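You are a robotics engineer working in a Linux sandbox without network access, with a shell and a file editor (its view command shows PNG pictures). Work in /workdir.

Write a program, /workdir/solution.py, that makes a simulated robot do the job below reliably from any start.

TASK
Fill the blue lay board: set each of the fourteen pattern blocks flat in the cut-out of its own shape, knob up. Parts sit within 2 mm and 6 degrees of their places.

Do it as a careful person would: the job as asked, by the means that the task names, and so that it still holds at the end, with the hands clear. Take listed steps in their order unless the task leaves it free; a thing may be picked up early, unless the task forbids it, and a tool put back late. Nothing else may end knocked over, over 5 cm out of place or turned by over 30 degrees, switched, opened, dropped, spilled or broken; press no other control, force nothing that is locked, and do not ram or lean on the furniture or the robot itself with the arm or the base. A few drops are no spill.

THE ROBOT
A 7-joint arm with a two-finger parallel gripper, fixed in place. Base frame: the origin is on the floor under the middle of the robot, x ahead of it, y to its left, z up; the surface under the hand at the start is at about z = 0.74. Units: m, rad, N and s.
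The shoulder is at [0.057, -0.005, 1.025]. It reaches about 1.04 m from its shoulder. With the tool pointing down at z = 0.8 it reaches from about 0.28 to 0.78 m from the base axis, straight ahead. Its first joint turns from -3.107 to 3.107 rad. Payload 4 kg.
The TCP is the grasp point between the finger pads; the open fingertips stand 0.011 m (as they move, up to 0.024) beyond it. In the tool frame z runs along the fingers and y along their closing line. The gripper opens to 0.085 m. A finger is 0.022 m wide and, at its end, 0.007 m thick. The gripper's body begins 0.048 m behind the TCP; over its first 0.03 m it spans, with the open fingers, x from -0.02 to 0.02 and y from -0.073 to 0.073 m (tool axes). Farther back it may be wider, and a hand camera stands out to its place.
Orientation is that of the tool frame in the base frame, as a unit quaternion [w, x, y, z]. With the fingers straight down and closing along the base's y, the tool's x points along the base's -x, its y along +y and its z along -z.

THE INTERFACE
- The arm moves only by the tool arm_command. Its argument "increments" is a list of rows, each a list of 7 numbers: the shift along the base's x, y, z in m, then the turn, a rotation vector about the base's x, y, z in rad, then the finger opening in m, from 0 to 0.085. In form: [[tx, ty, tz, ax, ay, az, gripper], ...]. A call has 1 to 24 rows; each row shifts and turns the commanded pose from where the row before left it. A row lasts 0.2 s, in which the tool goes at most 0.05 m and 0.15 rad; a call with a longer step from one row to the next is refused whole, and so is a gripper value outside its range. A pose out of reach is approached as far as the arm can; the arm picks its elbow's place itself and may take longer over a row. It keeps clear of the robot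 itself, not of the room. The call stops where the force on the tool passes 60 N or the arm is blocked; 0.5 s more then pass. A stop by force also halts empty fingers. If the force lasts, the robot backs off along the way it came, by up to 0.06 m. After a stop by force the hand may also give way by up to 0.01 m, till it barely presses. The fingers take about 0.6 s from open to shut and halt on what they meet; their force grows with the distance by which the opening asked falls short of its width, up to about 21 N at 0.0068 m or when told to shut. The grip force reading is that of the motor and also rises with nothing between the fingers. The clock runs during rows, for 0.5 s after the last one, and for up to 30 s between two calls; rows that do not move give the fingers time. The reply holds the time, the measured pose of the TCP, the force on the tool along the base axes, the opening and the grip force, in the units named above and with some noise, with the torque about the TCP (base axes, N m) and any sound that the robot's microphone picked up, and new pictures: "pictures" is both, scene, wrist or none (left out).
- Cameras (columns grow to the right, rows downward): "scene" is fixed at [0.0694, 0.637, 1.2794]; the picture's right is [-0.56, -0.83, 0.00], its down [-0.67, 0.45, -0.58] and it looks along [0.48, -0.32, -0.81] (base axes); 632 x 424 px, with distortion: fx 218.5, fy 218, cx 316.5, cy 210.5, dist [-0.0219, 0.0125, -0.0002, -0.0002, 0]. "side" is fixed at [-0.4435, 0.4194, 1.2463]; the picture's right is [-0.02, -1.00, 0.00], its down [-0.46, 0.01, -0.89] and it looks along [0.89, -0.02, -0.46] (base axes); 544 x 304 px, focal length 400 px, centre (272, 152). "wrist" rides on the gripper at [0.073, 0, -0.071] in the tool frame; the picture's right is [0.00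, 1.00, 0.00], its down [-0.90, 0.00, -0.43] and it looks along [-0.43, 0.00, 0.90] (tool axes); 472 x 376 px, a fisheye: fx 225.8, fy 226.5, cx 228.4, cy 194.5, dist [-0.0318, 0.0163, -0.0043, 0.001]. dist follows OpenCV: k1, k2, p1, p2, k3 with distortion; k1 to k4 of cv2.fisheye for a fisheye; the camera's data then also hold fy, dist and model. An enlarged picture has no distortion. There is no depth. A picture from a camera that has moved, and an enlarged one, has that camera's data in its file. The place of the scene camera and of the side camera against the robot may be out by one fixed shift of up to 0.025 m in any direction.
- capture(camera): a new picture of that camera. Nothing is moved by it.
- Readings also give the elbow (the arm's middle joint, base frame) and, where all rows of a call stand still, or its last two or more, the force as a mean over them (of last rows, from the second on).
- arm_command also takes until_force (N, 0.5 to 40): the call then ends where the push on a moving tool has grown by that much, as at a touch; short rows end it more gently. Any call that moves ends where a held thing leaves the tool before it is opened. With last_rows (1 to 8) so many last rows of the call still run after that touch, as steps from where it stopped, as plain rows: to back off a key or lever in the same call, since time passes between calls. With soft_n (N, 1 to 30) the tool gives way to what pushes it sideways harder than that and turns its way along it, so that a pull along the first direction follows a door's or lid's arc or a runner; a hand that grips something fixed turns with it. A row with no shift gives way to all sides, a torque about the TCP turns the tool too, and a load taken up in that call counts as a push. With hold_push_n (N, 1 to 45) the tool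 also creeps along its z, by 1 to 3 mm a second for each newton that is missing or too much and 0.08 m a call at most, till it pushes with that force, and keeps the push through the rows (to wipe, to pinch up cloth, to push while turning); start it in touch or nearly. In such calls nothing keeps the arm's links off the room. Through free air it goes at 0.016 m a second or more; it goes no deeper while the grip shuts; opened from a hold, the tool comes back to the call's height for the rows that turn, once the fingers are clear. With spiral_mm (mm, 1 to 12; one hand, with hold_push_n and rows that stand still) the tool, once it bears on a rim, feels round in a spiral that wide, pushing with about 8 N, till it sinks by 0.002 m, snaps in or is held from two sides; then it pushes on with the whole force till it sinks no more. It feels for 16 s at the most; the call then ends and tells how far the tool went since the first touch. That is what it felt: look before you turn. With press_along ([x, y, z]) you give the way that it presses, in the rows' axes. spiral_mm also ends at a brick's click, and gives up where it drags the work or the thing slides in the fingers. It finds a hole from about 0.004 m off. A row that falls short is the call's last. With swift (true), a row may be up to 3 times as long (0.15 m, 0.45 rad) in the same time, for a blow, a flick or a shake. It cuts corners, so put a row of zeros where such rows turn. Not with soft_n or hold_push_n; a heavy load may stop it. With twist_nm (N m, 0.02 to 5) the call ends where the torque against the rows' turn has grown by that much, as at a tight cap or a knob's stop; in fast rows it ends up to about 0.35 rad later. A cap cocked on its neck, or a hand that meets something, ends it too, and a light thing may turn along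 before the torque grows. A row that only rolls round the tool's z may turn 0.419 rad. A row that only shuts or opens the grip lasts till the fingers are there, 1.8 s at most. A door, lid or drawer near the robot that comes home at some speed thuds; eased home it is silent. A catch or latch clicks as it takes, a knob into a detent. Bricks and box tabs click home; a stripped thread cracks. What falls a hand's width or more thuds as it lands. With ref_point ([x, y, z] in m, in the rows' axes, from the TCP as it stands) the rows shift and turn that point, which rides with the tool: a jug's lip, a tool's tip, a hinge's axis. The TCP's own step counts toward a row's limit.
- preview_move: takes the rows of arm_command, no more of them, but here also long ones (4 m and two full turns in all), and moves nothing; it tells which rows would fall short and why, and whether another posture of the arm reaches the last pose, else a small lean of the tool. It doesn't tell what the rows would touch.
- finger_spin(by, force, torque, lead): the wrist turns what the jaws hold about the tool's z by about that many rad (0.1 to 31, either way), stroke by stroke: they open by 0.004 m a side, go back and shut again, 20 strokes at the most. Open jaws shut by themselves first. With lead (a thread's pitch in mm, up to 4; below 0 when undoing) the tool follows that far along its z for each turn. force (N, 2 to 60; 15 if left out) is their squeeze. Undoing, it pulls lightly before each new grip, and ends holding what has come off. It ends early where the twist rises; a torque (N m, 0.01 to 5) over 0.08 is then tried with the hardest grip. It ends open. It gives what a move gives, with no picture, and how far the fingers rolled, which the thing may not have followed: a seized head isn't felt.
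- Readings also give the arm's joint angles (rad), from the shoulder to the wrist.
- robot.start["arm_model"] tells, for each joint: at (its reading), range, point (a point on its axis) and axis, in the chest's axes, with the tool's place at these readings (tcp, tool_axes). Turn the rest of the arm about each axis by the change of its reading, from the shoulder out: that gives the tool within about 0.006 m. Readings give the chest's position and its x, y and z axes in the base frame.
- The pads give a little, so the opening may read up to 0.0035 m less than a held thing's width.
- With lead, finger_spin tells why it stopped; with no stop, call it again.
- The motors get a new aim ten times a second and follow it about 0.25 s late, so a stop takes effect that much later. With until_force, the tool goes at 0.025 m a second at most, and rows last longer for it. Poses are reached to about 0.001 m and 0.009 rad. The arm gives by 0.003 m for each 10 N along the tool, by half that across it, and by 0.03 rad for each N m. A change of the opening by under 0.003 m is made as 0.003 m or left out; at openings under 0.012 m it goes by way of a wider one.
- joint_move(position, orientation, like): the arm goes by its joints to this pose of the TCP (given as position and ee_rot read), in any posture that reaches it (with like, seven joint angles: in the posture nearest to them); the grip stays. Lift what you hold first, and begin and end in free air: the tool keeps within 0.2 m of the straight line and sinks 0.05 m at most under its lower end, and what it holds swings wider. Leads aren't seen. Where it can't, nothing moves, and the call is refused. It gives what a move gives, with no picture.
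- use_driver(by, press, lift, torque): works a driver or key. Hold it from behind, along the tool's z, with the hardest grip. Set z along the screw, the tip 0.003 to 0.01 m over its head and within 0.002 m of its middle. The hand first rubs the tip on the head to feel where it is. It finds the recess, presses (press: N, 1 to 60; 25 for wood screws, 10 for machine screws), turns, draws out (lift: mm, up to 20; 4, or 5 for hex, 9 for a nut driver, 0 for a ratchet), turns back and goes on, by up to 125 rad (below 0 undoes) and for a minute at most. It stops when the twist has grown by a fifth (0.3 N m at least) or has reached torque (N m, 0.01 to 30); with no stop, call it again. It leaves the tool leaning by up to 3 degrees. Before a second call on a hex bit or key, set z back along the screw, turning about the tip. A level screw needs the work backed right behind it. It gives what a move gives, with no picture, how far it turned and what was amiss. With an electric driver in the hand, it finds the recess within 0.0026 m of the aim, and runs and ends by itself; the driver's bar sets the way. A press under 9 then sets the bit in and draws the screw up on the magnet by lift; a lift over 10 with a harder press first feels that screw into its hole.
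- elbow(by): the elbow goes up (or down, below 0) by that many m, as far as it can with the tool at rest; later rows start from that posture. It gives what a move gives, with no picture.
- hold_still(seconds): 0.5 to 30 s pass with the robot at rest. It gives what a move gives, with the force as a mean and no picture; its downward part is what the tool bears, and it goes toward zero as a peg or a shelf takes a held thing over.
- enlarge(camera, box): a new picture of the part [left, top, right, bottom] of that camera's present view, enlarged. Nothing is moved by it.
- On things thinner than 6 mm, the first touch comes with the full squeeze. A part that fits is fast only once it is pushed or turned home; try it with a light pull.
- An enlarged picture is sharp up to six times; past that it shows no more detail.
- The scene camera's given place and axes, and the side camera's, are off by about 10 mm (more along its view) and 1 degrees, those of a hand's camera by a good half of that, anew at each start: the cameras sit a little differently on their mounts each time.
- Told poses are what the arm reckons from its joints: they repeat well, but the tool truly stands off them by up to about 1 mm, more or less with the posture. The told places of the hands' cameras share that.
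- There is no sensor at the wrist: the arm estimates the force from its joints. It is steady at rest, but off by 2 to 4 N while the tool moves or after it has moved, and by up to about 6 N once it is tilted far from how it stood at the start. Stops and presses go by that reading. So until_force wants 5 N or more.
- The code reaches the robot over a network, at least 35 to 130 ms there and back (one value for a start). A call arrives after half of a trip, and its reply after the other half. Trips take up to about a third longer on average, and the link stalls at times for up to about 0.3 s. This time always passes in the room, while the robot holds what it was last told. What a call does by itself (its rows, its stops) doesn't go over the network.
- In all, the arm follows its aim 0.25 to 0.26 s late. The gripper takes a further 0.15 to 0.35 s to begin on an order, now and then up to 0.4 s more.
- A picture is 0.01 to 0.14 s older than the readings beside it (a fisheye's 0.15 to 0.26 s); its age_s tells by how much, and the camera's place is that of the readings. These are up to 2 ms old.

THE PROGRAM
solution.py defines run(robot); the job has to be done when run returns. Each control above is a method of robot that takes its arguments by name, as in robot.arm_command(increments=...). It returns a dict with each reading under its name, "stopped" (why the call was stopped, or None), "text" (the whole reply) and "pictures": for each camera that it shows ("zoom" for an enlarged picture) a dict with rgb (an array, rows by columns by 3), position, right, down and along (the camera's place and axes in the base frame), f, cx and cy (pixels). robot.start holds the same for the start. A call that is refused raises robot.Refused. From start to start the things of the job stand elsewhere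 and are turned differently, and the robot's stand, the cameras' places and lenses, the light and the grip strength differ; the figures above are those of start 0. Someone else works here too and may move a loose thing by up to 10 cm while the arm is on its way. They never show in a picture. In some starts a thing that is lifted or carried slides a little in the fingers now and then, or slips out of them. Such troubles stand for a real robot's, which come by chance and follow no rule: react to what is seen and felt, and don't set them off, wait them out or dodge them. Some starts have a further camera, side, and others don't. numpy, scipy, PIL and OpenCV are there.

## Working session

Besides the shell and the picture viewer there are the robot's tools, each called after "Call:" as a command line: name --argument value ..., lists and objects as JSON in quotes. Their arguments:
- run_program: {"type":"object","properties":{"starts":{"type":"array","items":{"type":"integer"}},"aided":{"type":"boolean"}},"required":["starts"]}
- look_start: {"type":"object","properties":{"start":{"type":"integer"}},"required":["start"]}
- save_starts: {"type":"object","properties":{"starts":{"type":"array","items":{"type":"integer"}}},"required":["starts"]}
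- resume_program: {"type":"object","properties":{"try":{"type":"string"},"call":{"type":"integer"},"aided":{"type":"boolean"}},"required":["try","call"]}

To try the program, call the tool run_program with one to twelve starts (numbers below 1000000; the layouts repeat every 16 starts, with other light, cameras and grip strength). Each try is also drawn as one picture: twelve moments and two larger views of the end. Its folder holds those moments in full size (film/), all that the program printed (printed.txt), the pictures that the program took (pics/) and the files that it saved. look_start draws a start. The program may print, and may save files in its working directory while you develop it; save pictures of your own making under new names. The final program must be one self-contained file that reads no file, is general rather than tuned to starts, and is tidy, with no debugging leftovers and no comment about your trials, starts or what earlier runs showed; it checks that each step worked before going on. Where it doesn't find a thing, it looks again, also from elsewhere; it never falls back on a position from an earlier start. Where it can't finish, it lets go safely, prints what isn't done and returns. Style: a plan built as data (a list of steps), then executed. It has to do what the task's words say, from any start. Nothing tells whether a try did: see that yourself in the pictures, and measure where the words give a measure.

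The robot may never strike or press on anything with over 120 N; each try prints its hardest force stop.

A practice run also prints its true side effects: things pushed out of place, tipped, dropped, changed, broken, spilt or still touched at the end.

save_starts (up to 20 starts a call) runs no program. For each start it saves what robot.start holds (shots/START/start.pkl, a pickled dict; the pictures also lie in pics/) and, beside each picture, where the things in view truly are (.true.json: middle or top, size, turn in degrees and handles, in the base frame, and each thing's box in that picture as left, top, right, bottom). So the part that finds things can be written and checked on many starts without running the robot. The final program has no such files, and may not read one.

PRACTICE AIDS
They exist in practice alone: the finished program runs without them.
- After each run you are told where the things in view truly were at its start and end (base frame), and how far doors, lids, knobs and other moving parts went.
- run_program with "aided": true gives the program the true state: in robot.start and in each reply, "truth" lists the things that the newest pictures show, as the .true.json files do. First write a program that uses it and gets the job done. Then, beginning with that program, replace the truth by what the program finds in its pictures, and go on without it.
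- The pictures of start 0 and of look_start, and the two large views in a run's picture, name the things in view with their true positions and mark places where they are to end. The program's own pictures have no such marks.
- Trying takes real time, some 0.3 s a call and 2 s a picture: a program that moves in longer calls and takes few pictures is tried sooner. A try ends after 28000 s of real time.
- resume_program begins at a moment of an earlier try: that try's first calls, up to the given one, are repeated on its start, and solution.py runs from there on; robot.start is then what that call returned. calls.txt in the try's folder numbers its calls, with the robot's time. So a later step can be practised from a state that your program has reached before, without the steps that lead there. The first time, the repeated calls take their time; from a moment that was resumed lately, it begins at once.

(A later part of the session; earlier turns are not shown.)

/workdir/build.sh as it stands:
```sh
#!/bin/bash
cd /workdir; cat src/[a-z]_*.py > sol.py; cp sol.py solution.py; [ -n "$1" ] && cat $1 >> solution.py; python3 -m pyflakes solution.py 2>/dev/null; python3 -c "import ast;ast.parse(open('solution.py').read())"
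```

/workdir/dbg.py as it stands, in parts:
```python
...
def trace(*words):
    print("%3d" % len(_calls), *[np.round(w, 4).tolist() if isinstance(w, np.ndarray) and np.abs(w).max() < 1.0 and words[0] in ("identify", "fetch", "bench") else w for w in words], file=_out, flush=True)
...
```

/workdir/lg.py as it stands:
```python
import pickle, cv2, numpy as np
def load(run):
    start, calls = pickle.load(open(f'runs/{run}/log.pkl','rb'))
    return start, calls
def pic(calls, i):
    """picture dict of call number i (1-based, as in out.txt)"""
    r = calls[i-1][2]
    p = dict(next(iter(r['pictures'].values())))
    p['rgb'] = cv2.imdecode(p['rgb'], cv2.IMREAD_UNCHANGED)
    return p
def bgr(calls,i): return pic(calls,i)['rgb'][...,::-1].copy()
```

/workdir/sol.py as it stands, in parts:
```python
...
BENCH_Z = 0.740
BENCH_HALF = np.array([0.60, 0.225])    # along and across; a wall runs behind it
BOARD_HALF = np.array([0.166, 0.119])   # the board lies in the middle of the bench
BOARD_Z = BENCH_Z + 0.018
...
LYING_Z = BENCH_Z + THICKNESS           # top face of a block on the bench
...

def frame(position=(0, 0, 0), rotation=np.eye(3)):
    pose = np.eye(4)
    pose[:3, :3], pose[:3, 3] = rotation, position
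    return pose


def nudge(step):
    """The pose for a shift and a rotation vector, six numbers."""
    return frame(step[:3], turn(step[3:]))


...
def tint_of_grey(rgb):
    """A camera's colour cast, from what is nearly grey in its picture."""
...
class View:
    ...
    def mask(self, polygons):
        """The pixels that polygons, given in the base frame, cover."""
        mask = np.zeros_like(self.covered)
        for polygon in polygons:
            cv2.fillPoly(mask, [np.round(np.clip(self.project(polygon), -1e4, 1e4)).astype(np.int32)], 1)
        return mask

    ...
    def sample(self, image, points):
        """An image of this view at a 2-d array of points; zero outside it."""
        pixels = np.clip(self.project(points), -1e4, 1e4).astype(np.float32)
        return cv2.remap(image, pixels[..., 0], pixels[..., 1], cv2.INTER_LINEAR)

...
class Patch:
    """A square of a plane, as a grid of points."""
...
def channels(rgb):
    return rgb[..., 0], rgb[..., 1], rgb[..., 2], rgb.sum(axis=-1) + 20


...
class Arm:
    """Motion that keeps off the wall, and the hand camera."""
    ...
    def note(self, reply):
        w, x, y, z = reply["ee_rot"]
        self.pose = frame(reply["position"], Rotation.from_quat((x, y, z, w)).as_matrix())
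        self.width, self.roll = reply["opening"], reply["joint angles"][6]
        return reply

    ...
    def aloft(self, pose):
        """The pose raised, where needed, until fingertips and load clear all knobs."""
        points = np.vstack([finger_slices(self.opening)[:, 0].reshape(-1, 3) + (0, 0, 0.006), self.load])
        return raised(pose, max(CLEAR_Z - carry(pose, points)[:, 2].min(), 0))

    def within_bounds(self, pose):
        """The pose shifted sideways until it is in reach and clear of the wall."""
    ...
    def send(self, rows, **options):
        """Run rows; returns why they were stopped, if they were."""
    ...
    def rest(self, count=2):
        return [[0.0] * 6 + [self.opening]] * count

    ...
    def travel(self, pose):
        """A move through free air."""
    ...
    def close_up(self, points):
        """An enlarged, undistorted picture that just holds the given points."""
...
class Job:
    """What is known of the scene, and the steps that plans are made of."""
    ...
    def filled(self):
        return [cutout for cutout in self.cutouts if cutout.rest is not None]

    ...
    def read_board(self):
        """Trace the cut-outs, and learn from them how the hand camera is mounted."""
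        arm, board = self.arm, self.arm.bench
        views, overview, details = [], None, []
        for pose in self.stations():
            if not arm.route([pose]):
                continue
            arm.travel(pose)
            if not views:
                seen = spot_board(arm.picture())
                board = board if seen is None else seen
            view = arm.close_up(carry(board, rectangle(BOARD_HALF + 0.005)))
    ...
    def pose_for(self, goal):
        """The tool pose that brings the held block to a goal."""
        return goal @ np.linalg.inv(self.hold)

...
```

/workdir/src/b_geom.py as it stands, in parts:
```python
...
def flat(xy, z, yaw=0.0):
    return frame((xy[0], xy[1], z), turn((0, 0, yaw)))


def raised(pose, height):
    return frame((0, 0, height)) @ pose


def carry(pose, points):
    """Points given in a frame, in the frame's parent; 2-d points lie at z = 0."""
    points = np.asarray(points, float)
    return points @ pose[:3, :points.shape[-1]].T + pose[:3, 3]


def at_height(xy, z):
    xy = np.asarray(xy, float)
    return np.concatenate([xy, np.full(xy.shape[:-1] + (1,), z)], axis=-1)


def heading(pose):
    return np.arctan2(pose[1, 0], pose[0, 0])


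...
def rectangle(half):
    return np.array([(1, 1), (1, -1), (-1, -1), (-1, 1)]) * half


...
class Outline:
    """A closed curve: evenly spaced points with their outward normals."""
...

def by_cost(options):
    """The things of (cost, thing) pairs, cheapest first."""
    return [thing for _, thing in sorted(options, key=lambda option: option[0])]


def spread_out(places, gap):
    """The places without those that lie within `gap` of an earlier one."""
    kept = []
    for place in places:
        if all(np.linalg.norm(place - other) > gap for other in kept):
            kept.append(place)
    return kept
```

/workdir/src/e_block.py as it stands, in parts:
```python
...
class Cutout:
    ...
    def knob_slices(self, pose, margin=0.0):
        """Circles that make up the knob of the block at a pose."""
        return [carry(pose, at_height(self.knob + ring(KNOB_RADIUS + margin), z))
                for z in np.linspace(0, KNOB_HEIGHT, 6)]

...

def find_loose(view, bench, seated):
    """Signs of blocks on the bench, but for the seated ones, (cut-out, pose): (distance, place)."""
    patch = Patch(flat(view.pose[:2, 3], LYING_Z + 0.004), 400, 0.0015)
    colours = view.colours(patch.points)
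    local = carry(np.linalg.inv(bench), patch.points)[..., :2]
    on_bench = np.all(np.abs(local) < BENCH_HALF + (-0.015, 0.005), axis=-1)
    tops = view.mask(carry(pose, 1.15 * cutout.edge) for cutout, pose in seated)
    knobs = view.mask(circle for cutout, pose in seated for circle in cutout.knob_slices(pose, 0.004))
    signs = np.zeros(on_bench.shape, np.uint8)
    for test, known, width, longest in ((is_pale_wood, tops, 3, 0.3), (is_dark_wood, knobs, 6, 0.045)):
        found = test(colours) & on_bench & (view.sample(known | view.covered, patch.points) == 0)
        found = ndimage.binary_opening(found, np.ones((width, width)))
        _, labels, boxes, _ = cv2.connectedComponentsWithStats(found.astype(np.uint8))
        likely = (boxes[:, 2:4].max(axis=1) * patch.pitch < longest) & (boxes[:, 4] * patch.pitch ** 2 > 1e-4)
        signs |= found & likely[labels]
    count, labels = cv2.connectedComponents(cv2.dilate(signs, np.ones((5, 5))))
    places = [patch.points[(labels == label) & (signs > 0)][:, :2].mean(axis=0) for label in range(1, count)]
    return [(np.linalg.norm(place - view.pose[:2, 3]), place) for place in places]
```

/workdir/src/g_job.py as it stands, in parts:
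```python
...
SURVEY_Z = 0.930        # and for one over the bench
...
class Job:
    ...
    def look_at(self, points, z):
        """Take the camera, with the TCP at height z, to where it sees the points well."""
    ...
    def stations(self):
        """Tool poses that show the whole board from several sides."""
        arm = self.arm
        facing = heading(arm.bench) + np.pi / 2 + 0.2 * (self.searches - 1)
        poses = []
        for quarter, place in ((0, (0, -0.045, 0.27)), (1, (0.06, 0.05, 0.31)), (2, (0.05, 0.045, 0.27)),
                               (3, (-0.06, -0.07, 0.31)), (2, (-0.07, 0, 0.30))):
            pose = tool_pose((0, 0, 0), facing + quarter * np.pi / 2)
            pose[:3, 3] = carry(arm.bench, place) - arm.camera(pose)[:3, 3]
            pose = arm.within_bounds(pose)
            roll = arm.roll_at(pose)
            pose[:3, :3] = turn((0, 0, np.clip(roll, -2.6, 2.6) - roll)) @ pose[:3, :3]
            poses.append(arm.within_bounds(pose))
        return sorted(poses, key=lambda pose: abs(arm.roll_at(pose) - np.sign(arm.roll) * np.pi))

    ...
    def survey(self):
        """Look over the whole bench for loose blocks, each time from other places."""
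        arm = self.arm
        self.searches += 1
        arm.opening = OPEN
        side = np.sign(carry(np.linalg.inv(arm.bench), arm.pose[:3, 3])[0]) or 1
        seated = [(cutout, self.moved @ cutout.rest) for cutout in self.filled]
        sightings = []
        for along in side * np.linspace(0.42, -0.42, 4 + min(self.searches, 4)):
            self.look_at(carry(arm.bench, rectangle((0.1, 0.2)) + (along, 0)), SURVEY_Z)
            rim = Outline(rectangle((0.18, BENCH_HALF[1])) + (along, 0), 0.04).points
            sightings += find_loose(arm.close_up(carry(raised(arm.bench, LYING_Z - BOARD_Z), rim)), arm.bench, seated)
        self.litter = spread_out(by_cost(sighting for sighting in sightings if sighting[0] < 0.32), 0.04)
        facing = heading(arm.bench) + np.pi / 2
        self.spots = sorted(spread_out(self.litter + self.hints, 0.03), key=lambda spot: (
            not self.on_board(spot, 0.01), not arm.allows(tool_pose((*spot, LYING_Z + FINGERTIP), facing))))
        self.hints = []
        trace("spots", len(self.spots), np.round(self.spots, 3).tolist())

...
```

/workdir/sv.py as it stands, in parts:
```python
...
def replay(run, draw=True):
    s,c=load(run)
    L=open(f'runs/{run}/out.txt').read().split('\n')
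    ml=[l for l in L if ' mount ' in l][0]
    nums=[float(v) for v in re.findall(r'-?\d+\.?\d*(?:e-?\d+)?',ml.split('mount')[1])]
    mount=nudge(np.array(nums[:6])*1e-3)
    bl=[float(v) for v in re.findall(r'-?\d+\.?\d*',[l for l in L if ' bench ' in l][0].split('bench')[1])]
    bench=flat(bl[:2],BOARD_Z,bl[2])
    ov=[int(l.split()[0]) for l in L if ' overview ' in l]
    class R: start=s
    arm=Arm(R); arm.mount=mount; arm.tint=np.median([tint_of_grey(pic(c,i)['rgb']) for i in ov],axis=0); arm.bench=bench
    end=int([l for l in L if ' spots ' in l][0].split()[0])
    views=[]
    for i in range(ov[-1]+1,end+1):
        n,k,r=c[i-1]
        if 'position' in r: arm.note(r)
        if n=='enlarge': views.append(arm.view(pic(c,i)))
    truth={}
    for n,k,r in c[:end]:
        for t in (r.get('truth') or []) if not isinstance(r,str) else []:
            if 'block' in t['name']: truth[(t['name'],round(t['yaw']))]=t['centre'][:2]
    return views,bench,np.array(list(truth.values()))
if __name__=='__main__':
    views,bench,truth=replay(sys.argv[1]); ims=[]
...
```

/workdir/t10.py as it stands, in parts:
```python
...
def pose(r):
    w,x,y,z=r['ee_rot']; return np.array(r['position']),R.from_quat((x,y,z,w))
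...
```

View /tmp/a.png

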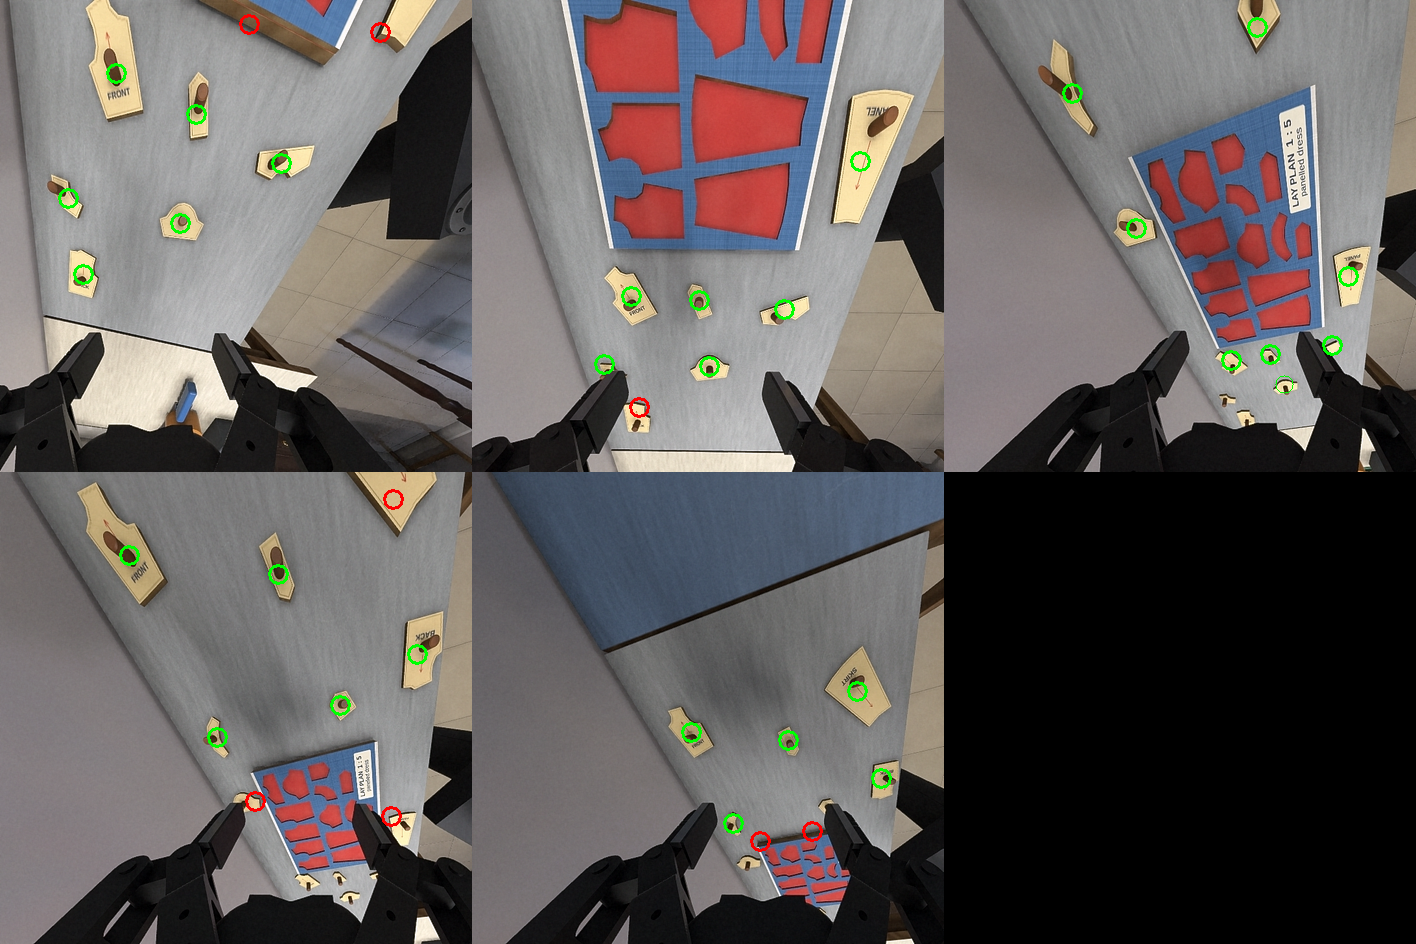

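```bash
cd /workdir && python3 - <<'E'
p='src/e_block.py'; s=open(p).read()
old=s[s.index("def find_loose("):]
new='''def find_loose(view, bench, board, seated):
    """Signs of blocks on the bench, but for the seated ones, given as (cut-out, pose).

    Returns (distance from the camera, place) for those seen whole and for those seen in part.
    """
    patch = Patch(flat(view.pose[:2, 3], LYING_Z + 0.004), 400, 0.0015)
    colours = view.colours(patch.points)
    local = carry(np.linalg.inv(bench), patch.points)[..., :2]
    on_bench = np.all(np.abs(local) < BENCH_HALF + (-0.015, 0.005), axis=-1)
    shown = view.sample(1 - view.covered, patch.points) > 0
    corners = carry(board, rectangle(BOARD_HALF + 0.003))
    sides = view.mask(np.array([a, b, at_height(b[:2], BENCH_Z), at_height(a[:2], BENCH_Z)])
                      for a, b in zip(corners, np.roll(corners, 1, axis=0)))
    sides &= 1 - view.mask([carry(board, rectangle(BOARD_HALF - 0.003))])
    sides = cv2.dilate(sides, np.ones((3, 3)))
    tops = view.mask(carry(pose, 1.15 * cutout.edge) for cutout, pose in seated)
    knobs = view.mask(circle for cutout, pose in seated for circle in cutout.knob_slices(pose, 0.004))
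    signs = np.zeros(on_bench.shape, np.uint8)
    for test, known, width, longest in ((is_pale_wood, tops, 3, 0.3), (is_dark_wood, knobs, 6, 0.045)):
        found = test(colours) & on_bench & shown & (view.sample(known | sides, patch.points) == 0)
        found = ndimage.binary_opening(found, np.ones((width, width)))
        _, labels, boxes, _ = cv2.connectedComponentsWithStats(found.astype(np.uint8))
        likely = (boxes[:, 2:4].max(axis=1) * patch.pitch < longest) & (boxes[:, 4] * patch.pitch ** 2 > 1e-4)
        signs |= found & likely[labels]
    count, labels = cv2.connectedComponents(cv2.dilate(signs, np.ones((5, 5))))
    fringe = ~ndimage.binary_erosion(shown, iterations=2)
    whole, part = [], []
    for label in range(1, count):
        place = patch.points[(labels == label) & (signs > 0)][:, :2].mean(axis=0)
        (part if fringe[labels == label].any() else whole).append((np.linalg.norm(place - view.pose[:2, 3]), place))
    return whole, part
'''
s=s.replace(old,new); open(p,'w').write(s)
p='src/b_geom.py'; s=open(p).read()
s=s.replace('''def spread_out(places, gap):
    """The places without those that lie within `gap` of an earlier one."""
    kept = []
''','''def spread_out(places, gap, kept=()):
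    """The places `kept`, and of the others those that lie more than `gap` from all before."""
    kept = list(kept)
''').replace("\n\n\n\ndef by_cost","\n\n\ndef by_cost")
open(p,'w').write(s)
p='src/g_job.py'; s=open(p).read()
old=s[s.index("        sightings = []\n"):s.index("        facing = heading(arm.bench) + np.pi / 2\n        self.spots")]
new='''        whole, part = [], []
        for along in side * np.linspace(0.42, -0.42, 4 + min(self.searches, 4)):
            self.look_at(carry(arm.bench, rectangle((0.1, 0.2)) + (along, 0)), SURVEY_Z)
            rim = Outline(rectangle((0.18, BENCH_HALF[1])) + (along, 0), 0.04).points
            view = arm.close_up(carry(raised(arm.bench, LYING_Z - BOARD_Z), rim))
            more_whole, more_part = find_loose(view, arm.bench, self.moved @ self.board, seated)
            whole, part = whole + more_whole, part + more_part
        self.litter = spread_out(by_cost(part), 0.065, kept=spread_out(by_cost(whole), 0.04))
'''
s=s.replace(old,new); open(p,'w').write(s)
E
./build.sh dbg.py
cat > sv2.py <<'E'
import sys,glob
from sv import *
for d in sorted(glob.glob('runs/009*')):
    views,bench,truth=replay(d[5:]); W,P=[],[]
    for v in views:
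        w,p=find_loose(v,bench,bench,[]); W+=w; P+=p
    a=spread_out(by_cost(W),0.04); sp=np.array(spread_out(by_cost(P),0.065,kept=a))
    D=np.linalg.norm(sp[:,None]-truth[None],axis=2)
    print(d,len(truth),len(a),len(sp),'false',np.round(carry(np.linalg.inv(bench),at_height(sp[D.min(1)>0.03],BOARD_Z))[:,:2],3).tolist(),'missed',truth[D.min(0)>0.03].tolist(),'worst %.3f'%D.min(0).max())
E
python3 sv2.py
```

```text
runs/009_start10 14 14 14 false [] missed [] worst 0.008
runs/009_start12 14 15 15 false [[-0.049, 0.054]] missed [] worst 0.007
runs/009_start13 14 16 16 false [[0.428, -0.225], [0.286, -0.225]] missed [] worst 0.008
runs/009_start14 14 14 14 false [] missed [] worst 0.010
runs/009_start15 14 16 16 false [[-0.517, -0.224], [-0.566, -0.224]] missed [] worst 0.008
runs/009_start5 14 13 14 false [] missed [] worst 0.008
runs/009_start8 14 14 14 false [] missed [] worst 0.007
```

```bash
cd /workdir && python3 - <<'E'
p='src/e_block.py'; s=open(p).read()
s=s.replace('''        (part if fringe[labels == label].any() else whole).append((np.linalg.norm(place - view.pose[:2, 3]), place))
''','''        if abs(carry(np.linalg.inv(bench), at_height(place, BOARD_Z))[1]) < BENCH_HALF[1] - 0.008:
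            sightings = part if fringe[labels == label].any() else whole
            sightings.append((np.linalg.norm(place - view.pose[:2, 3]), place))
''')
open(p,'w').write(s)
E
cat > drop.py <<'E'

# ---- development only: let blocks fall over the board, to exercise the recovery
_rng = np.random.default_rng(int(_time.time()))
_dropped = {}
_bring = Job.bring_over
def bring_over(self):
    arm, cutout = self.arm, self.block.cutout
    if len(self.filled) < 4 or _dropped.get(id(cutout), 0) >= 1:
        return _bring(self)
    _dropped[id(cutout)] = _dropped.get(id(cutout), 0) + 1
    other = self.filled[_rng.integers(len(self.filled))]
    goal = self.moved @ cutout.seat
    goal[:2, 3] = carry(other.rest, other.knob)[:2] + _rng.normal(0, 0.012, 2)
    pose = arm.within_bounds(arm.aloft(self.pose_for(goal)))
    arm.travel(pose)
    arm.opening = 0.022
    load, arm.load = arm.load, np.zeros((0, 3))
    arm.send(arm.rest(5))
    arm.send([[0, 0, 0.02, 0, 0, 0, 0.022]] + arm.rest(2))
    r = self.robot.capture(camera="wrist")
    trace("DROP", [(t["name"], t["centre"], t["tilt"]) for t in r.get("truth", []) if "block" in t["name"] and np.linalg.norm(np.array(t["centre"][:2]) - pose[:2, 3]) < 0.15 and (t["tilt"] > 1 or abs(t["centre"][2] - 0.767) > 0.001)])
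    arm.opening = 0.0
    arm.load = load
    arm.send(arm.rest(3))
Job.bring_over = bring_over
E
cat dbg.py drop.py > dbg_drop.py; ./build.sh dbg_drop.py; python3 sv2.py
```

```text
runs/009_start10 14 14 14 false [] missed [] worst 0.008
runs/009_start12 14 15 15 false [[-0.049, 0.054]] missed [] worst 0.007
runs/009_start13 14 14 14 false [] missed [] worst 0.008
runs/009_start14 14 14 14 false [] missed [] worst 0.010
runs/009_start15 14 14 14 false [] missed [] worst 0.008
runs/009_start5 14 13 14 false [] missed [] worst 0.008
runs/009_start8 14 14 14 false [] missed [] worst 0.007
```

Call:
run_program --starts '[0,13]' --aided true

```text
start 0: the program ran to its end; ended at 1413 s after 1126 calls; force stops 0; side effects: none; picture: runs/010_start0/film.png
truly, at the start (base frame, m): skirt block middle [0.584, 0.226, 0.753], turned -50.0 degrees; skirt block middle [0.096, 0.44, 0.753], turned 132.0 degrees; bodice block middle [0.346, 0.154, 0.753], turned -136.0 degrees; bodice block middle [0.268, 0.705, 0.753], turned -60.0 degrees; bodice block middle [0.41, 0.583, 0.753], turned 31.0 degrees; bodice block middle [0.639, -0.048, 0.753], turned -58.0 degrees; sleeve block middle [0.119, 0.643, 0.753], turned 92.0 degrees; sleeve block middle [0.734, 0.155, 0.753], turned -30.0 degrees; yoke block middle [0.198, 0.518, 0.753], turned 168.0 degrees; collar block middle [0.619, 0.378, 0.753], turned 32.0 degrees; facing block middle [0.149, 0.345, 0.753], turned -25.0 degrees; pocket block middle [0.538, 0.067, 0.753], turned 176.0 degrees; cuff block middle [0.493, 0.01, 0.753], turned -94.0 degrees; cuff block middle [0.244, 0.585, 0.753], turned -99.0 degrees; lay board middle [0.37, 0.373, 0.749], turned -45.0 degrees
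truly, at the end (base frame, m): skirt block middle [0.256, 0.428, 0.767], turned -45.0 degrees; skirt block middle [0.302, 0.382, 0.767], turned 135.0 degrees; bodice block middle [0.326, 0.51, 0.767], turned -45.0 degrees; bodice block middle [0.369, 0.467, 0.767], turned -45.0 degrees; bodice block middle [0.411, 0.426, 0.767], turned -45.0 degrees; bodice block middle [0.452, 0.385, 0.767], turned -45.0 degrees; sleeve block middle [0.486, 0.32, 0.767], turned -45.0 degrees; sleeve block middle [0.379, 0.351, 0.767], turned -45.0 degrees; yoke block middle [0.519, 0.354, 0.767], turned -45.0 degrees; collar block middle [0.435, 0.328, 0.77], turned -91.0 degrees; facing block middle [0.423, 0.303, 0.767], turned -45.0 degrees; pocket block middle [0.459, 0.269, 0.767], turned -45.0 degrees; cuff block middle [0.402, 0.262, 0.767], turned -45.0 degrees; cuff block middle [0.312, 0.301, 0.767], turned -45.0 degrees; lay board middle [0.37, 0.373, 0.749], turned -45.0 degrees
bring_over: a block slipped out of the fingers
bring_over: a block slipped out of the fingers
identify: no block where one was expected
bring_over: a block slipped out of the fingers
bring_over: a block slipped out of the fingers
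identify: no block where one was expected
bring_over: a block slipped out of the fingers
identify: no block where one was expected
identify: no block where one was expected
bring_over: a block slipped out of the fingers
identify: no block where one was expected
identify: no block where one was expected
bring_over: a block slipped out of the fingers
bring_near: the fingers met something on their way down
identify: no block where one was expected
bring_over: a block slipped out of the fingers
identify: no block where one was expected
bring_over: a block slipped out of the fingers
identify: no block where one was expected
identify: no block where one was expected
identify: no block where one was expected
bring_over: a block slipped out of the fingers
identify: no block where one was expected
identify: no block where one was expected
identify: no block where one was expected
identify: no block where one was expected
identify: no block where one was expected
identify: no block where one was expected
identify: no block where one was expected
identify: no block where one was expected
identify: no block where one was expected
Not done: no block lies flat in the cut-outs at [[0.344, 0.318]].

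start 13: the program ran to its end; ended at 1633 s after 1309 calls; force stops 0; side effects: none; picture: runs/010_start13/film.png
truly, at the start (base frame, m): skirt block middle [0.568, 0.265, 0.753], turned -20.0 degrees; skirt block middle [0.06, 0.541, 0.753], turned 1.0 degrees; bodice block middle [0.705, 0.211, 0.753], turned -77.0 degrees; bodice block middle [0.236, 0.683, 0.753], turned 176.0 degrees; bodice block middle [-0.076, 0.617, 0.753], turned -127.0 degrees; bodice block middle [0.621, 0.003, 0.753], turned 139.0 degrees; sleeve block middle [0.152, 0.313, 0.753], turned 96.0 degrees; sleeve block middle [0.551, 0.44, 0.753], turned 54.0 degrees; yoke block middle [0.189, 0.592, 0.753], turned -34.0 degrees; collar block middle [0.248, 0.238, 0.753], turned 157.0 degrees; facing block middle [0.081, 0.669, 0.753], turned 62.0 degrees; pocket block middle [0.534, 0.114, 0.753], turned -81.0 degrees; cuff block middle [0.456, 0.15, 0.753], turned -127.0 degrees; cuff block middle [0.003, 0.738, 0.753], turned 49.0 degrees; lay board middle [0.334, 0.408, 0.749], turned -45.0 degrees
truly, at the end (base frame, m): skirt block middle [0.222, 0.463, 0.767], turned -45.0 degrees; skirt block middle [0.267, 0.417, 0.767], turned 135.0 degrees; bodice block middle [0.291, 0.546, 0.767], turned -45.0 degrees; bodice block middle [0.334, 0.503, 0.767], turned -45.0 degrees; bodice block middle [0.375, 0.462, 0.767], turned -45.0 degrees; bodice block middle [0.416, 0.421, 0.767], turned -45.0 degrees; sleeve block middle [0.45, 0.356, 0.767], turned -45.0 degrees; sleeve block middle [0.343, 0.387, 0.767], turned -45.0 degrees; yoke block middle [0.483, 0.389, 0.767], turned -45.0 degrees; collar block middle [0.309, 0.353, 0.767], turned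 -46.0 degrees; facing block middle [0.388, 0.339, 0.767], turned -45.0 degrees; pocket block middle [0.424, 0.305, 0.767], turned -45.0 degrees; cuff block middle [0.349, 0.298, 0.765], turned -41.0 degrees; cuff block middle [0.277, 0.336, 0.767], turned -45.0 degrees; lay board middle [0.334, 0.408, 0.749], turned -45.0 degrees
bring_over: a block slipped out of the fingers
identify: no block where one was expected
bring_over: a block slipped out of the fingers
identify: no block where one was expected
bring_over: a block slipped out of the fingers
identify: no block where one was expected
bring_over: a block slipped out of the fingers
identify: no block where one was expected
bring_over: a block slipped out of the fingers
identify: no block where one was expected
identify: no block where one was expected
bring_over: a block slipped out of the fingers
identify: no block where one was expected
pick: a block was moved
identify: no block where one was expected
bring_over: a block slipped out of the fingers
bring_over: a block slipped out of the fingers
identify: no block where one was expected
identify: no block where one was expected
bring_over: a block slipped out of the fingers
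identify: no block where one was expected
insert: something is in the way over a cut-out
identify: no block where one was expected
insert: something is in the way over a cut-out
identify: no block where one was expected
insert: something is in the way over a cut-out
identify: no block where one was expected
insert: something is in the way over a cut-out
identify: no block where one was expected
insert: something is in the way over a cut-out
identify: no block where one was expected
insert: something is in the way over a cut-out
identify: no block where one was expected
insert: something is in the way over a cut-out
identify: no block where one was expected
bring_over: a block slipped out of the fingers
identify: no block where one was expected
identify: no block where one was expected
Not done: no block lies flat in the cut-outs at [[0.364, 0.298]].
```

```bash
cd /workdir && for r in 010_start0 010_start13; do echo == $r; grep -E "DROP|TROUBLE|identify|fetch|spots|real s" runs/$r/out.txt | grep -v "no block where\|slipped" | sed -n '/DROP/,$p' | cut -c1-170; done
```

```text
== 010_start0
160 DROP [('skirt block', [0.096, 0.44, 0.753], 0), ('bodice block', [0.217, 0.44, 0.772], 6), ('facing block', [0.149, 0.345, 0.753], 0)]
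186 spots 10 [[0.207, 0.438], [0.731, 0.15], [0.538, 0.068], [0.102, 0.444], [0.149, 0.347], [0.495, 0.019], [0.346, 0.162], [0.405, 0.578], [0.262, 0.699], [0.617, 0.375
190 identify [0.2072, 0.4376] 11 1.0 [0.2172, 0.4362, 0.7664] 5.7
212 identify [0.7306, 0.1504] 5 1.0 [0.7315, 0.1529, 0.7458] 0.0
225 DROP [('sleeve block', [0.434, 0.362, 0.785], 41)]
251 spots 10 [[0.437, 0.362], [0.412, 0.402], [0.538, 0.068], [0.102, 0.444], [0.151, 0.348], [0.495, 0.019], [0.346, 0.162], [0.263, 0.7], [0.405, 0.578], [0.617, 0.375]
255 identify [0.4374, 0.3621] 5 1.0 [0.4352, 0.3638, 0.7777] 41.6
277 identify [0.4116, 0.4018] 4 0.21 [0.4292, 0.3564, 0.7377] 11.7
281 identify [0.5376, 0.0676] 7 1.0 [0.5373, 0.0649, 0.7458] 0.0
294 DROP [('skirt block', [0.096, 0.44, 0.753], 0), ('facing block', [0.149, 0.345, 0.753], 0), ('pocket block', [0.22, 0.408, 0.781], 45)]
320 spots 8 [[0.198, 0.408], [0.101, 0.445], [0.496, 0.016], [0.348, 0.161], [0.151, 0.346], [0.263, 0.698], [0.616, 0.376], [0.407, 0.576]]
324 identify [0.1978, 0.4077] 7 0.99 [0.2246, 0.41, 0.7771] 45.1
346 identify [0.1009, 0.4448] 2 0.99 [0.0985, 0.4437, 0.7463] 0.1
359 DROP [('skirt block', [0.476, 0.372, 0.773], 0), ('collar block', [0.619, 0.378, 0.753], 0)]
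385 spots 8 [[0.47, 0.356], [0.508, 0.415], [0.496, 0.015], [0.346, 0.161], [0.151, 0.346], [0.263, 0.698], [0.616, 0.376], [0.406, 0.576]]
389 identify [0.4699, 0.3564] 2 0.99 [0.4764, 0.3781, 0.7659] 0.6
413 identify [0.5077, 0.415] 4 0.03 [0.4724, 0.4014, 0.7686] 39.9
417 identify [0.4964, 0.0148] 4 0.99 [0.4925, 0.0132, 0.7461] 0.0
430 DROP [('facing block', [0.149, 0.345, 0.753], 0), ('cuff block', [0.208, 0.387, 0.768], 108)]
456 spots 7 [[0.191, 0.397], [0.238, 0.405], [0.348, 0.16], [0.151, 0.346], [0.262, 0.698], [0.617, 0.375], [0.406, 0.576]]
460 identify [0.191, 0.3971] 4 0.32 [0.2342, 0.3997, 0.7378] 42.0
464 identify [0.2375, 0.4048] 4 0.58 [0.2764, 0.3859, 0.7857] 47.9
468 identify [0.3477, 0.1605] 8 1.0 [0.3434, 0.1604, 0.7468] 0.0
481 DROP [('bodice block', [0.364, 0.332, 0.787], 26)]
507 spots 7 [[0.345, 0.322], [0.201, 0.384], [0.373, 0.336], [0.151, 0.349], [0.405, 0.578], [0.617, 0.376], [0.265, 0.697]]
511 identify [0.3452, 0.3217] 8 1.0 [0.3601, 0.3347, 0.7793] 25.8
533 identify [0.2006, 0.3842] 6 0.36 [0.1621, 0.3578, 0.7608] 33.9
537 identify [0.3725, 0.3364] 4 0.01 [0.3716, 0.3455, 0.7987] 35.4
541 identify [0.1513, 0.3488] 6 0.86 [0.147, 0.3454, 0.746] 0.0
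554 DROP [('facing block', [0.245, 0.392, 0.778], 45), ('cuff block', [0.206, 0.384, 0.767], 103)]
580 spots 5 [[0.218, 0.386], [0.245, 0.402], [0.263, 0.698], [0.615, 0.377], [0.406, 0.577]]
584 identify [0.2185, 0.3863] 6 0.99 [0.2427, 0.3975, 0.7725] 45.5
585 fetch 36.87808057005359 [0.235, 0.3774, 0.7919] [0.1499, 0.4983, 0.774]
590 TROUBLE bring_near Trouble('the fingers met something on their way down')
616 spots 5 [[0.204, 0.388], [0.242, 0.397], [0.263, 0.697], [0.615, 0.376], [0.406, 0.577]]
620 identify [0.2044, 0.3879] 6 0.99 [0.2433, 0.3977, 0.7724] 44.8
621 fetch 26.263177803540895 [0.2325, 0.3811, 0.7962] [0.1459, 0.5027, 0.7748]
637 identify [0.1563, 0.4975] 6 0.98 [0.158, 0.4966, 0.7455] 0.0
659 identify [0.2421, 0.3966] 4 0.17 [0.2253, 0.402, 0.7624] 32.4
663 identify [0.2628, 0.6975] 9 1.0 [0.2644, 0.7016, 0.7462] 0.0
664 fetch 9.993401636402876 [0.2546, 0.6968, 0.7743] [0.2321, 0.5803, 0.774]
681 identify [0.2426, 0.585] 9 1.0 [0.2426, 0.5852, 0.7458] 0.0
694 DROP [('bodice block', [0.346, 0.393, 0.783], 34), ('cuff block', [0.193, 0.359, 0.764], 31)]
720 spots 4 [[0.351, 0.395], [0.187, 0.356], [0.615, 0.376], [0.406, 0.576]]
724 identify [0.3512, 0.3946] 4 0.54 [0.3239, 0.3659, 0.7586] 28.4
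728 identify [0.1874, 0.3559] 4 0.99 [0.1932, 0.3602, 0.7575] 30.5
729 fetch 15.5811772488703 [0.1878, 0.3544, 0.7859] [0.1184, 0.4642, 0.7745]
745 identify [0.115, 0.4574] 4 1.0 [0.1143, 0.4578, 0.746] 0.0
767 identify [0.6155, 0.3757] 3 0.88 [0.6174, 0.3791, 0.7448] 0.0
768 fetch 15.003368763281992 [0.6112, 0.3814, 0.7734] [0.5757, 0.2487, 0.7745]
785 identify [0.5813, 0.246] 3 0.98 [0.5814, 0.2457, 0.7452] 0.0
798 DROP [('bodice block', [0.346, 0.393, 0.783], 34), ('collar block', [0.435, 0.328, 0.77], 101)]
824 spots 5 [[0.333, 0.362], [0.362, 0.413], [0.426, 0.332], [0.417, 0.299], [0.406, 0.576]]
828 identify [0.3326, 0.3619] 9 1.0 [0.3401, 0.391, 0.7762] 33.7
850 identify [0.3619, 0.4128] 3 0.17 [0.328, 0.4108, 0.733] 34.8
854 identify [0.4262, 0.3325] 3 0.11 [0.4518, 0.3684, 0.7634] 12.6
858 identify [0.4169, 0.299] 3 0.08 [0.4322, 0.332, 0.7825] 33.9
862 identify [0.4063, 0.5764] 10 1.0 [0.4081, 0.5793, 0.7461] 0.0
863 fetch 14.991648465854366 [0.4098, 0.5718, 0.7746] [0.2454, 0.578, 0.7745]
879 identify [0.2423, 0.5858] 10 0.99 [0.2431, 0.5858, 0.7459] 0.0
892 DROP [('bodice block', [0.369, 0.377, 0.782], 32), ('collar block', [0.435, 0.328, 0.77], 101)]
918 spots 3 [[0.376, 0.382], [0.426, 0.333], [0.365, 0.319]]
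922 identify [0.3763, 0.3815] 10 1.0 [0.3671, 0.3742, 0.7751] 32.4
944 identify [0.426, 0.3329] 3 0.16 [0.4391, 0.363, 0.7444] 48.6
948 identify [0.3649, 0.3193] 3 0.0 [0.3629, 0.349, 0.7798] 43.7
972 spots 1 [[0.428, 0.335]]
976 identify [0.4278, 0.3347] 3 0.11 [0.4318, 0.3657, 0.7275] 40.4
1004 spots 2 [[0.433, 0.327], [0.449, 0.281]]
1008 identify [0.433, 0.3273] 3 0.15 [0.4298, 0.3665, 0.7254] 34.3
1012 identify [0.4486, 0.2806] 3 0.01 [0.4763, 0.3085, 0.7864] 37.6
1044 spots 2 [[0.431, 0.33], [0.452, 0.28]]
1048 identify [0.4308, 0.3296] 3 0.12 [0.4306, 0.3657, 0.7249] 35.6
1052 identify [0.4516, 0.2802] 3 0.02 [0.4769, 0.3124, 0.7664] 19.7
1088 spots 2 [[0.434, 0.327], [0.446, 0.281]]
1092 identify [0.4337, 0.3266] 3 0.1 [0.43, 0.3667, 0.7225] 34.2
1096 identify [0.4456, 0.281] 3 0.03 [0.4178, 0.3022, 0.7275] 38.3
1126 real s 1308 cpu 389
== 010_start13
168 DROP [('bodice block', [0.394, 0.37, 0.78], 26)]
195 spots 11 [[0.395, 0.367], [0.403, 0.306], [0.231, 0.685], [0.062, 0.538], [0.62, 0.01], [0.458, 0.157], [-0.073, 0.623], [0.159, 0.316], [0.249, 0.241], [0.003, 0.736
199 identify [0.3953, 0.3667] 6 1.0 [0.3869, 0.3683, 0.7743] 25.7
221 identify [0.4026, 0.3059] 4 0.03 [0.4331, 0.3088, 0.7375] 35.4
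225 identify [0.2314, 0.6848] 8 1.0 [0.2334, 0.688, 0.7464] 0.0
226 fetch 9.978060992973703 [0.2363, 0.6921, 0.7744] [0.1889, 0.6039, 0.774]
242 identify [0.187, 0.5997] 8 1.0 [0.1876, 0.5998, 0.7461] 0.0
255 DROP [('bodice block', [0.248, 0.578, 0.764], 31)]
281 spots 10 [[0.266, 0.54], [0.249, 0.575], [0.062, 0.537], [-0.074, 0.622], [0.457, 0.158], [0.62, 0.01], [0.158, 0.316], [0.249, 0.241], [0.002, 0.735], [0.551, 0.435]
285 identify [0.2665, 0.5401] 8 1.0 [0.2489, 0.5704, 0.7597] 31.4
307 identify [0.2492, 0.5747] 4 0.35 [0.2665, 0.5286, 0.7696] 19.6
311 identify [0.0625, 0.5372] 1 1.0 [0.0604, 0.5357, 0.7461] 0.1
325 DROP [('skirt block', [0.283, 0.502, 0.782], 27)]
352 spots 9 [[0.287, 0.503], [0.317, 0.537], [0.62, 0.01], [0.458, 0.158], [-0.074, 0.623], [0.159, 0.316], [0.249, 0.24], [0.003, 0.736], [0.552, 0.435]]
356 identify [0.2866, 0.5026] 1 0.88 [0.2855, 0.5095, 0.7745] 25.1
378 identify [0.3174, 0.5373] 2 0.29 [0.3056, 0.5534, 0.7366] 43.1
382 identify [0.6203, 0.0099] 11 1.0 [0.6204, 0.0078, 0.7463] 0.1
397 DROP [('bodice block', [0.251, 0.546, 0.781], 29)]
423 spots 8 [[0.252, 0.552], [0.287, 0.499], [0.459, 0.155], [-0.073, 0.623], [0.249, 0.24], [0.156, 0.317], [0.003, 0.736], [0.55, 0.437]]
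427 identify [0.2521, 0.5523] 11 1.0 [0.2559, 0.5415, 0.7761] 28.7
449 identify [0.2871, 0.4987] 2 0.22 [0.3157, 0.4744, 0.7406] 37.7
453 identify [0.4595, 0.1549] 4 0.92 [0.4572, 0.1519, 0.7462] 0.0
466 DROP [('cuff block', [0.352, 0.299, 0.765], 115)]
492 spots 7 [[0.336, 0.297], [0.372, 0.324], [-0.074, 0.622], [0.158, 0.316], [0.249, 0.241], [0.002, 0.735], [0.552, 0.434]]
496 identify [0.3364, 0.2974] 2 0.0 [0.3442, 0.2906, 0.7476] 36.1
500 identify [0.3719, 0.3238] 4 0.02 [0.392, 0.3384, 0.7566] 36.2
504 identify [-0.0739, 0.6217] 9 1.0 [-0.0768, 0.6202, 0.7461] 0.1
517 DROP [('bodice block', [0.244, 0.422, 0.773], 0), ('sleeve block', [0.152, 0.313, 0.753], 0)]
543 spots 6 [[0.227, 0.414], [0.335, 0.298], [0.158, 0.316], [0.248, 0.24], [0.002, 0.735], [0.551, 0.435]]
547 identify [0.2269, 0.4143] 9 1.0 [0.2399, 0.4224, 0.7662] 0.3
569 identify [0.3348, 0.2983] 4 0.0 [0.3439, 0.2904, 0.7472] 36.1
573 identify [0.1581, 0.3159] 12 1.0 [0.1548, 0.3132, 0.7464] 0.0
577 TROUBLE pick Trouble('a block was moved')
601 spots 6 [[0.337, 0.297], [0.119, 0.374], [0.248, 0.241], [0.155, 0.313], [0.002, 0.736], [0.552, 0.434]]
605 identify [0.3365, 0.2969] 4 0.08 [0.3499, 0.2888, 0.7475] 36.4
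609 identify [0.1194, 0.3745] 12 1.0 [0.1156, 0.3729, 0.7464] 0.0
622 DROP [('sleeve block', [0.253, 0.525, 0.781], 26)]
649 spots 5 [[0.242, 0.535], [0.336, 0.296], [0.249, 0.241], [0.003, 0.736], [0.551, 0.434]]
653 identify [0.2418, 0.5351] 5 1.0 [0.2532, 0.5239, 0.7735] 26.0
666 DROP [('sleeve block', [0.293, 0.521, 0.787], 29)]
692 spots 6 [[0.337, 0.297], [0.327, 0.53], [0.293, 0.522], [0.249, 0.241], [0.002, 0.735], [0.552, 0.434]]
696 identify [0.3368, 0.2967] 2 0.0 [0.3444, 0.2891, 0.7484] 36.8
700 identify [0.327, 0.5304] 12 1.0 [0.2892, 0.5218, 0.7811] 29.1
722 identify [0.2927, 0.5225] 2 0.32 [0.3137, 0.4795, 0.7607] 25.2
726 identify [0.2487, 0.2406] 3 0.9 [0.2478, 0.2381, 0.7458] 0.0
740 DROP [('collar block', [0.277, 0.501, 0.773], 0)]
767 spots 4 [[0.279, 0.506], [0.335, 0.296], [0.003, 0.736], [0.551, 0.435]]
771 identify [0.2789, 0.5061] 3 1.0 [0.2768, 0.5002, 0.7656] 2.4
793 identify [0.3354, 0.2958] 4 0.0 [0.3454, 0.2909, 0.7495] 36.1
797 identify [0.0026, 0.7363] 4 1.0 [0.0014, 0.7366, 0.7464] 0.0
798 fetch 10.002576670663126 [0.0033, 0.7353, 0.7744] [0.0185, 0.5983, 0.774]
814 identify [0.0163, 0.5992] 4 1.0 [0.0177, 0.5996, 0.7459] 0.0
826 TROUBLE insert Trouble('something is in the way over a cut-out')
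857 spots 3 [[0.333, 0.296], [0.016, 0.602], [0.552, 0.435]]
861 identify [0.3326, 0.296] 2 0.0 [0.345, 0.2888, 0.7495] 38.6
865 identify [0.0163, 0.602] 4 1.0 [0.0164, 0.5969, 0.7458] 0.0
877 TROUBLE insert Trouble('something is in the way over a cut-out')
908 spots 3 [[0.335, 0.297], [0.016, 0.604], [0.552, 0.434]]
912 identify [0.3347, 0.2968] 4 0.0 [0.3446, 0.288, 0.7505] 36.1
916 identify [0.0159, 0.6038] 4 1.0 [0.017, 0.5996, 0.7459] 0.0
928 TROUBLE insert Trouble('something is in the way over a cut-out')
959 spots 3 [[0.334, 0.297], [0.016, 0.603], [0.552, 0.434]]
963 identify [0.3345, 0.2971] 4 0.0 [0.342, 0.2896, 0.75] 36.1
967 identify [0.0162, 0.6032] 4 1.0 [0.0173, 0.5994, 0.7458] 0.0
979 TROUBLE insert Trouble('something is in the way over a cut-out')
1010 spots 3 [[0.335, 0.296], [0.016, 0.603], [0.552, 0.434]]
1014 identify [0.3347, 0.2959] 4 0.0 [0.342, 0.2907, 0.751] 36.1
1018 identify [0.016, 0.6026] 4 1.0 [0.0169, 0.5997, 0.7461] 0.0
1030 TROUBLE insert Trouble('something is in the way over a cut-out')
1061 spots 3 [[0.334, 0.296], [0.017, 0.604], [0.552, 0.434]]
1065 identify [0.334, 0.2963] 4 0.0 [0.3425, 0.2898, 0.751] 36.1
1069 identify [0.0174, 0.6039] 4 1.0 [0.0179, 0.6003, 0.746] 0.0
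1081 TROUBLE insert Trouble('something is in the way over a cut-out')
1112 spots 3 [[0.333, 0.296], [0.016, 0.604], [0.552, 0.434]]
1116 identify [0.3331, 0.2965] 2 0.0 [0.3428, 0.2885, 0.7477] 37.8
1120 identify [0.0165, 0.6044] 4 1.0 [0.0172, 0.6005, 0.746] 0.0
1132 TROUBLE insert Trouble('something is in the way over a cut-out')
1163 spots 3 [[0.335, 0.296], [0.017, 0.603], [0.552, 0.435]]
1167 identify [0.3345, 0.2962] 2 0.0 [0.3418, 0.2909, 0.751] 36.1
1171 identify [0.0166, 0.6028] 2 0.91 [0.0179, 0.5993, 0.7461] 0.0
1184 DROP [('cuff block', [0.349, 0.298, 0.765], 115), ('cuff block', [0.314, 0.354, 0.793], 0)]
1210 spots 4 [[0.335, 0.296], [0.275, 0.373], [0.312, 0.355], [0.552, 0.434]]
1214 identify [0.335, 0.2962] 2 0.43 [0.3245, 0.3442, 0.7558] 53.2
1218 identify [0.2747, 0.3728] 2 0.97 [0.3131, 0.3555, 0.7862] 0.3
1240 identify [0.3122, 0.3555] 5 0.02 [0.295, 0.3558, 0.7945] 38.8
1244 identify [0.5517, 0.4344] 5 1.0 [0.553, 0.4384, 0.7459] 0.0
1245 fetch 14.99838243808587 [0.5496, 0.4361, 0.7745] [0.5431, 0.2798, 0.7745]
1261 identify [0.5478, 0.2821] 5 1.0 [0.548, 0.282, 0.7462] 0.0
1309 real s 1481 cpu 407
```

```bash
cd /workdir && python3 - <<'E'
from lg import *
ims=[]
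for run,ids in (('010_start0',(460,533,854,1008)),('010_start13',(496,861))):
    s,c=load(run)
    for i in ids: ims.append(bgr(c,i))
h=max(i.shape[0] for i in ims); w=max(i.shape[1] for i in ims)
ims=[np.pad(i,((0,h-i.shape[0]),(0,w-i.shape[1]),(0,0))) for i in ims]
cv2.imwrite('/tmp/a.png',np.vstack([np.hstack(ims[:3]),np.hstack(ims[3:6])]))
E
```

```text
(no output)
```

View /tmp/a.png

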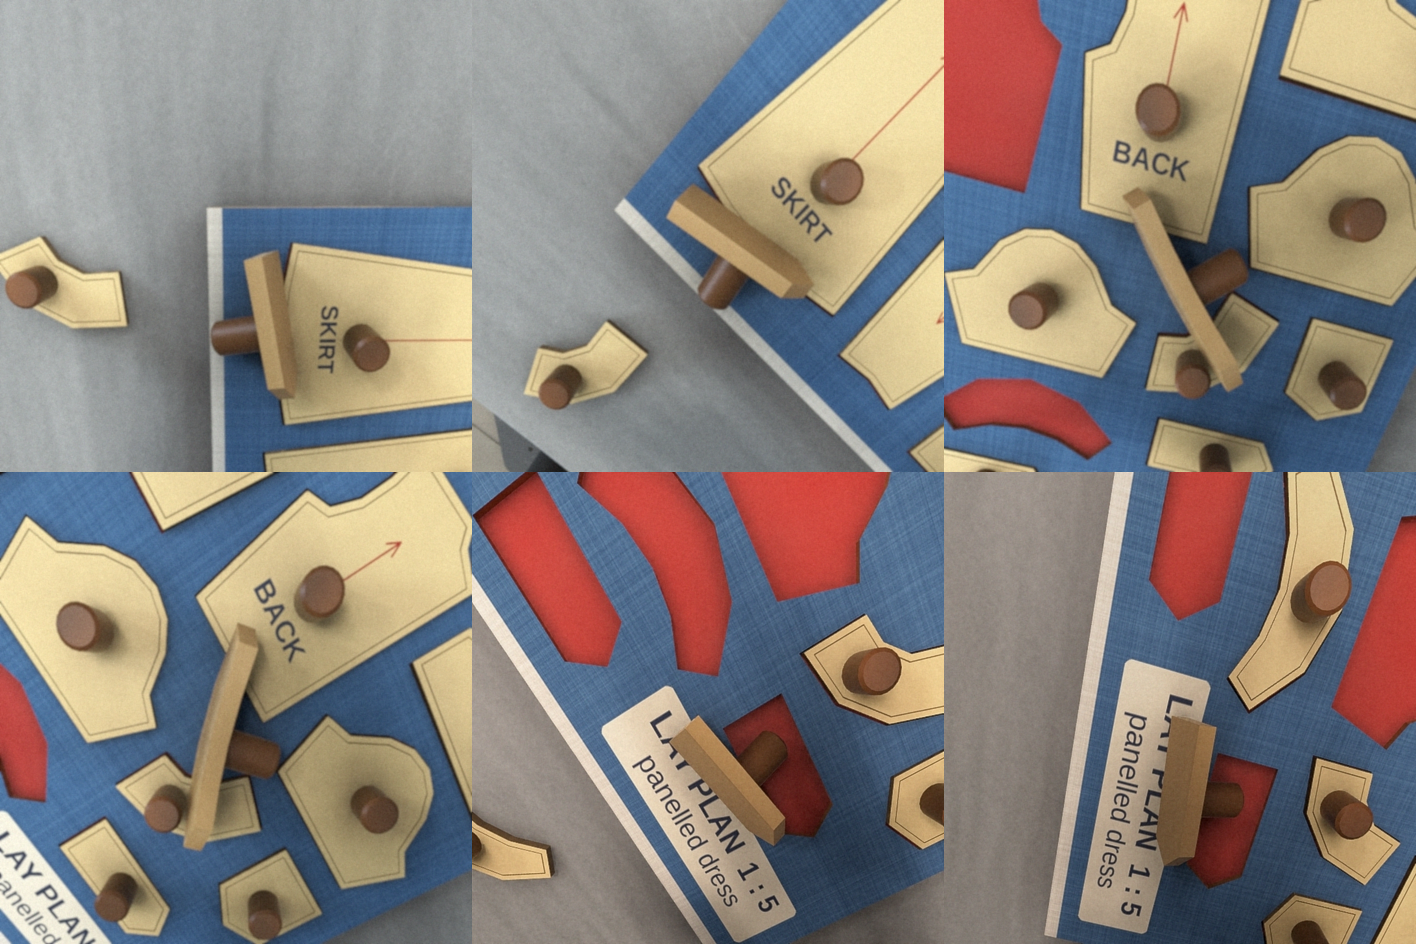

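```bash
cd /workdir && cat > tp.py <<'E'
import sys,re
from lg import *
import sol
from sol import *
def context(run):
    s,c=load(run)
    L=open(f'runs/{run}/out.txt').read().split('\n')
    ml=[l for l in L if ' mount ' in l][0]
    nums=[float(v) for v in re.findall(r'-?\d+\.?\d*(?:e-?\d+)?',ml.split('mount')[1])]
    ov=[int(l.split()[0]) for l in L if ' overview ' in l]
    class R: start=s
    arm=Arm(R); arm.mount=nudge(np.array(nums[:6])*1e-3); arm.tint=np.median([tint_of_grey(pic(c,i)['rgb']) for i in ov],axis=0)
    def view(i):
        j=i-1
        while isinstance(c[j][2],str) or 'position' not in c[j][2]: j-=1
        arm.note(c[j][2]); return arm.view(pic(c,i))
    return c,L,view
if __name__=='__main__':
    ims=[]
    for run,ids in (('010_start0',(460,533,854,1008)),('010_start13',(496,861))):
        c,L,view=context(run)
        for i in ids:
            rgb=cv2.GaussianBlur(view(i).rgb,(0,0),1.2)
            r,g,b,t=channels(rgb)
            ratio=(r-g)/np.maximum(r-b,1)
            im=cv2.applyColorMap(np.clip(ratio*255/0.8,0,255).astype(np.uint8),cv2.COLORMAP_TURBO)
            im[(r-b)<0.1*t]=0
            ims.append(im)
    h=max(i.shape[0] for i in ims); w=max(i.shape[1] for i in ims)
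    ims=[np.pad(i,((0,h-i.shape[0]),(0,w-i.shape[1]),(0,0))) for i in ims]
    out=np.vstack([np.hstack(ims[:3]),np.hstack(ims[3:6])])
    bar=cv2.applyColorMap(np.tile(np.linspace(0,255,out.shape[1]).astype(np.uint8),(24,1)),cv2.COLORMAP_TURBO)
    for k in range(8): cv2.putText(bar,'|%.1f'%(k/10),(int(k/8*out.shape[1]),18),0,0.6,(255,255,255),2)
    cv2.imwrite('/tmp/a.png',np.vstack([out,bar]))
E
python3 tp.py
```

```text
(no output)
```

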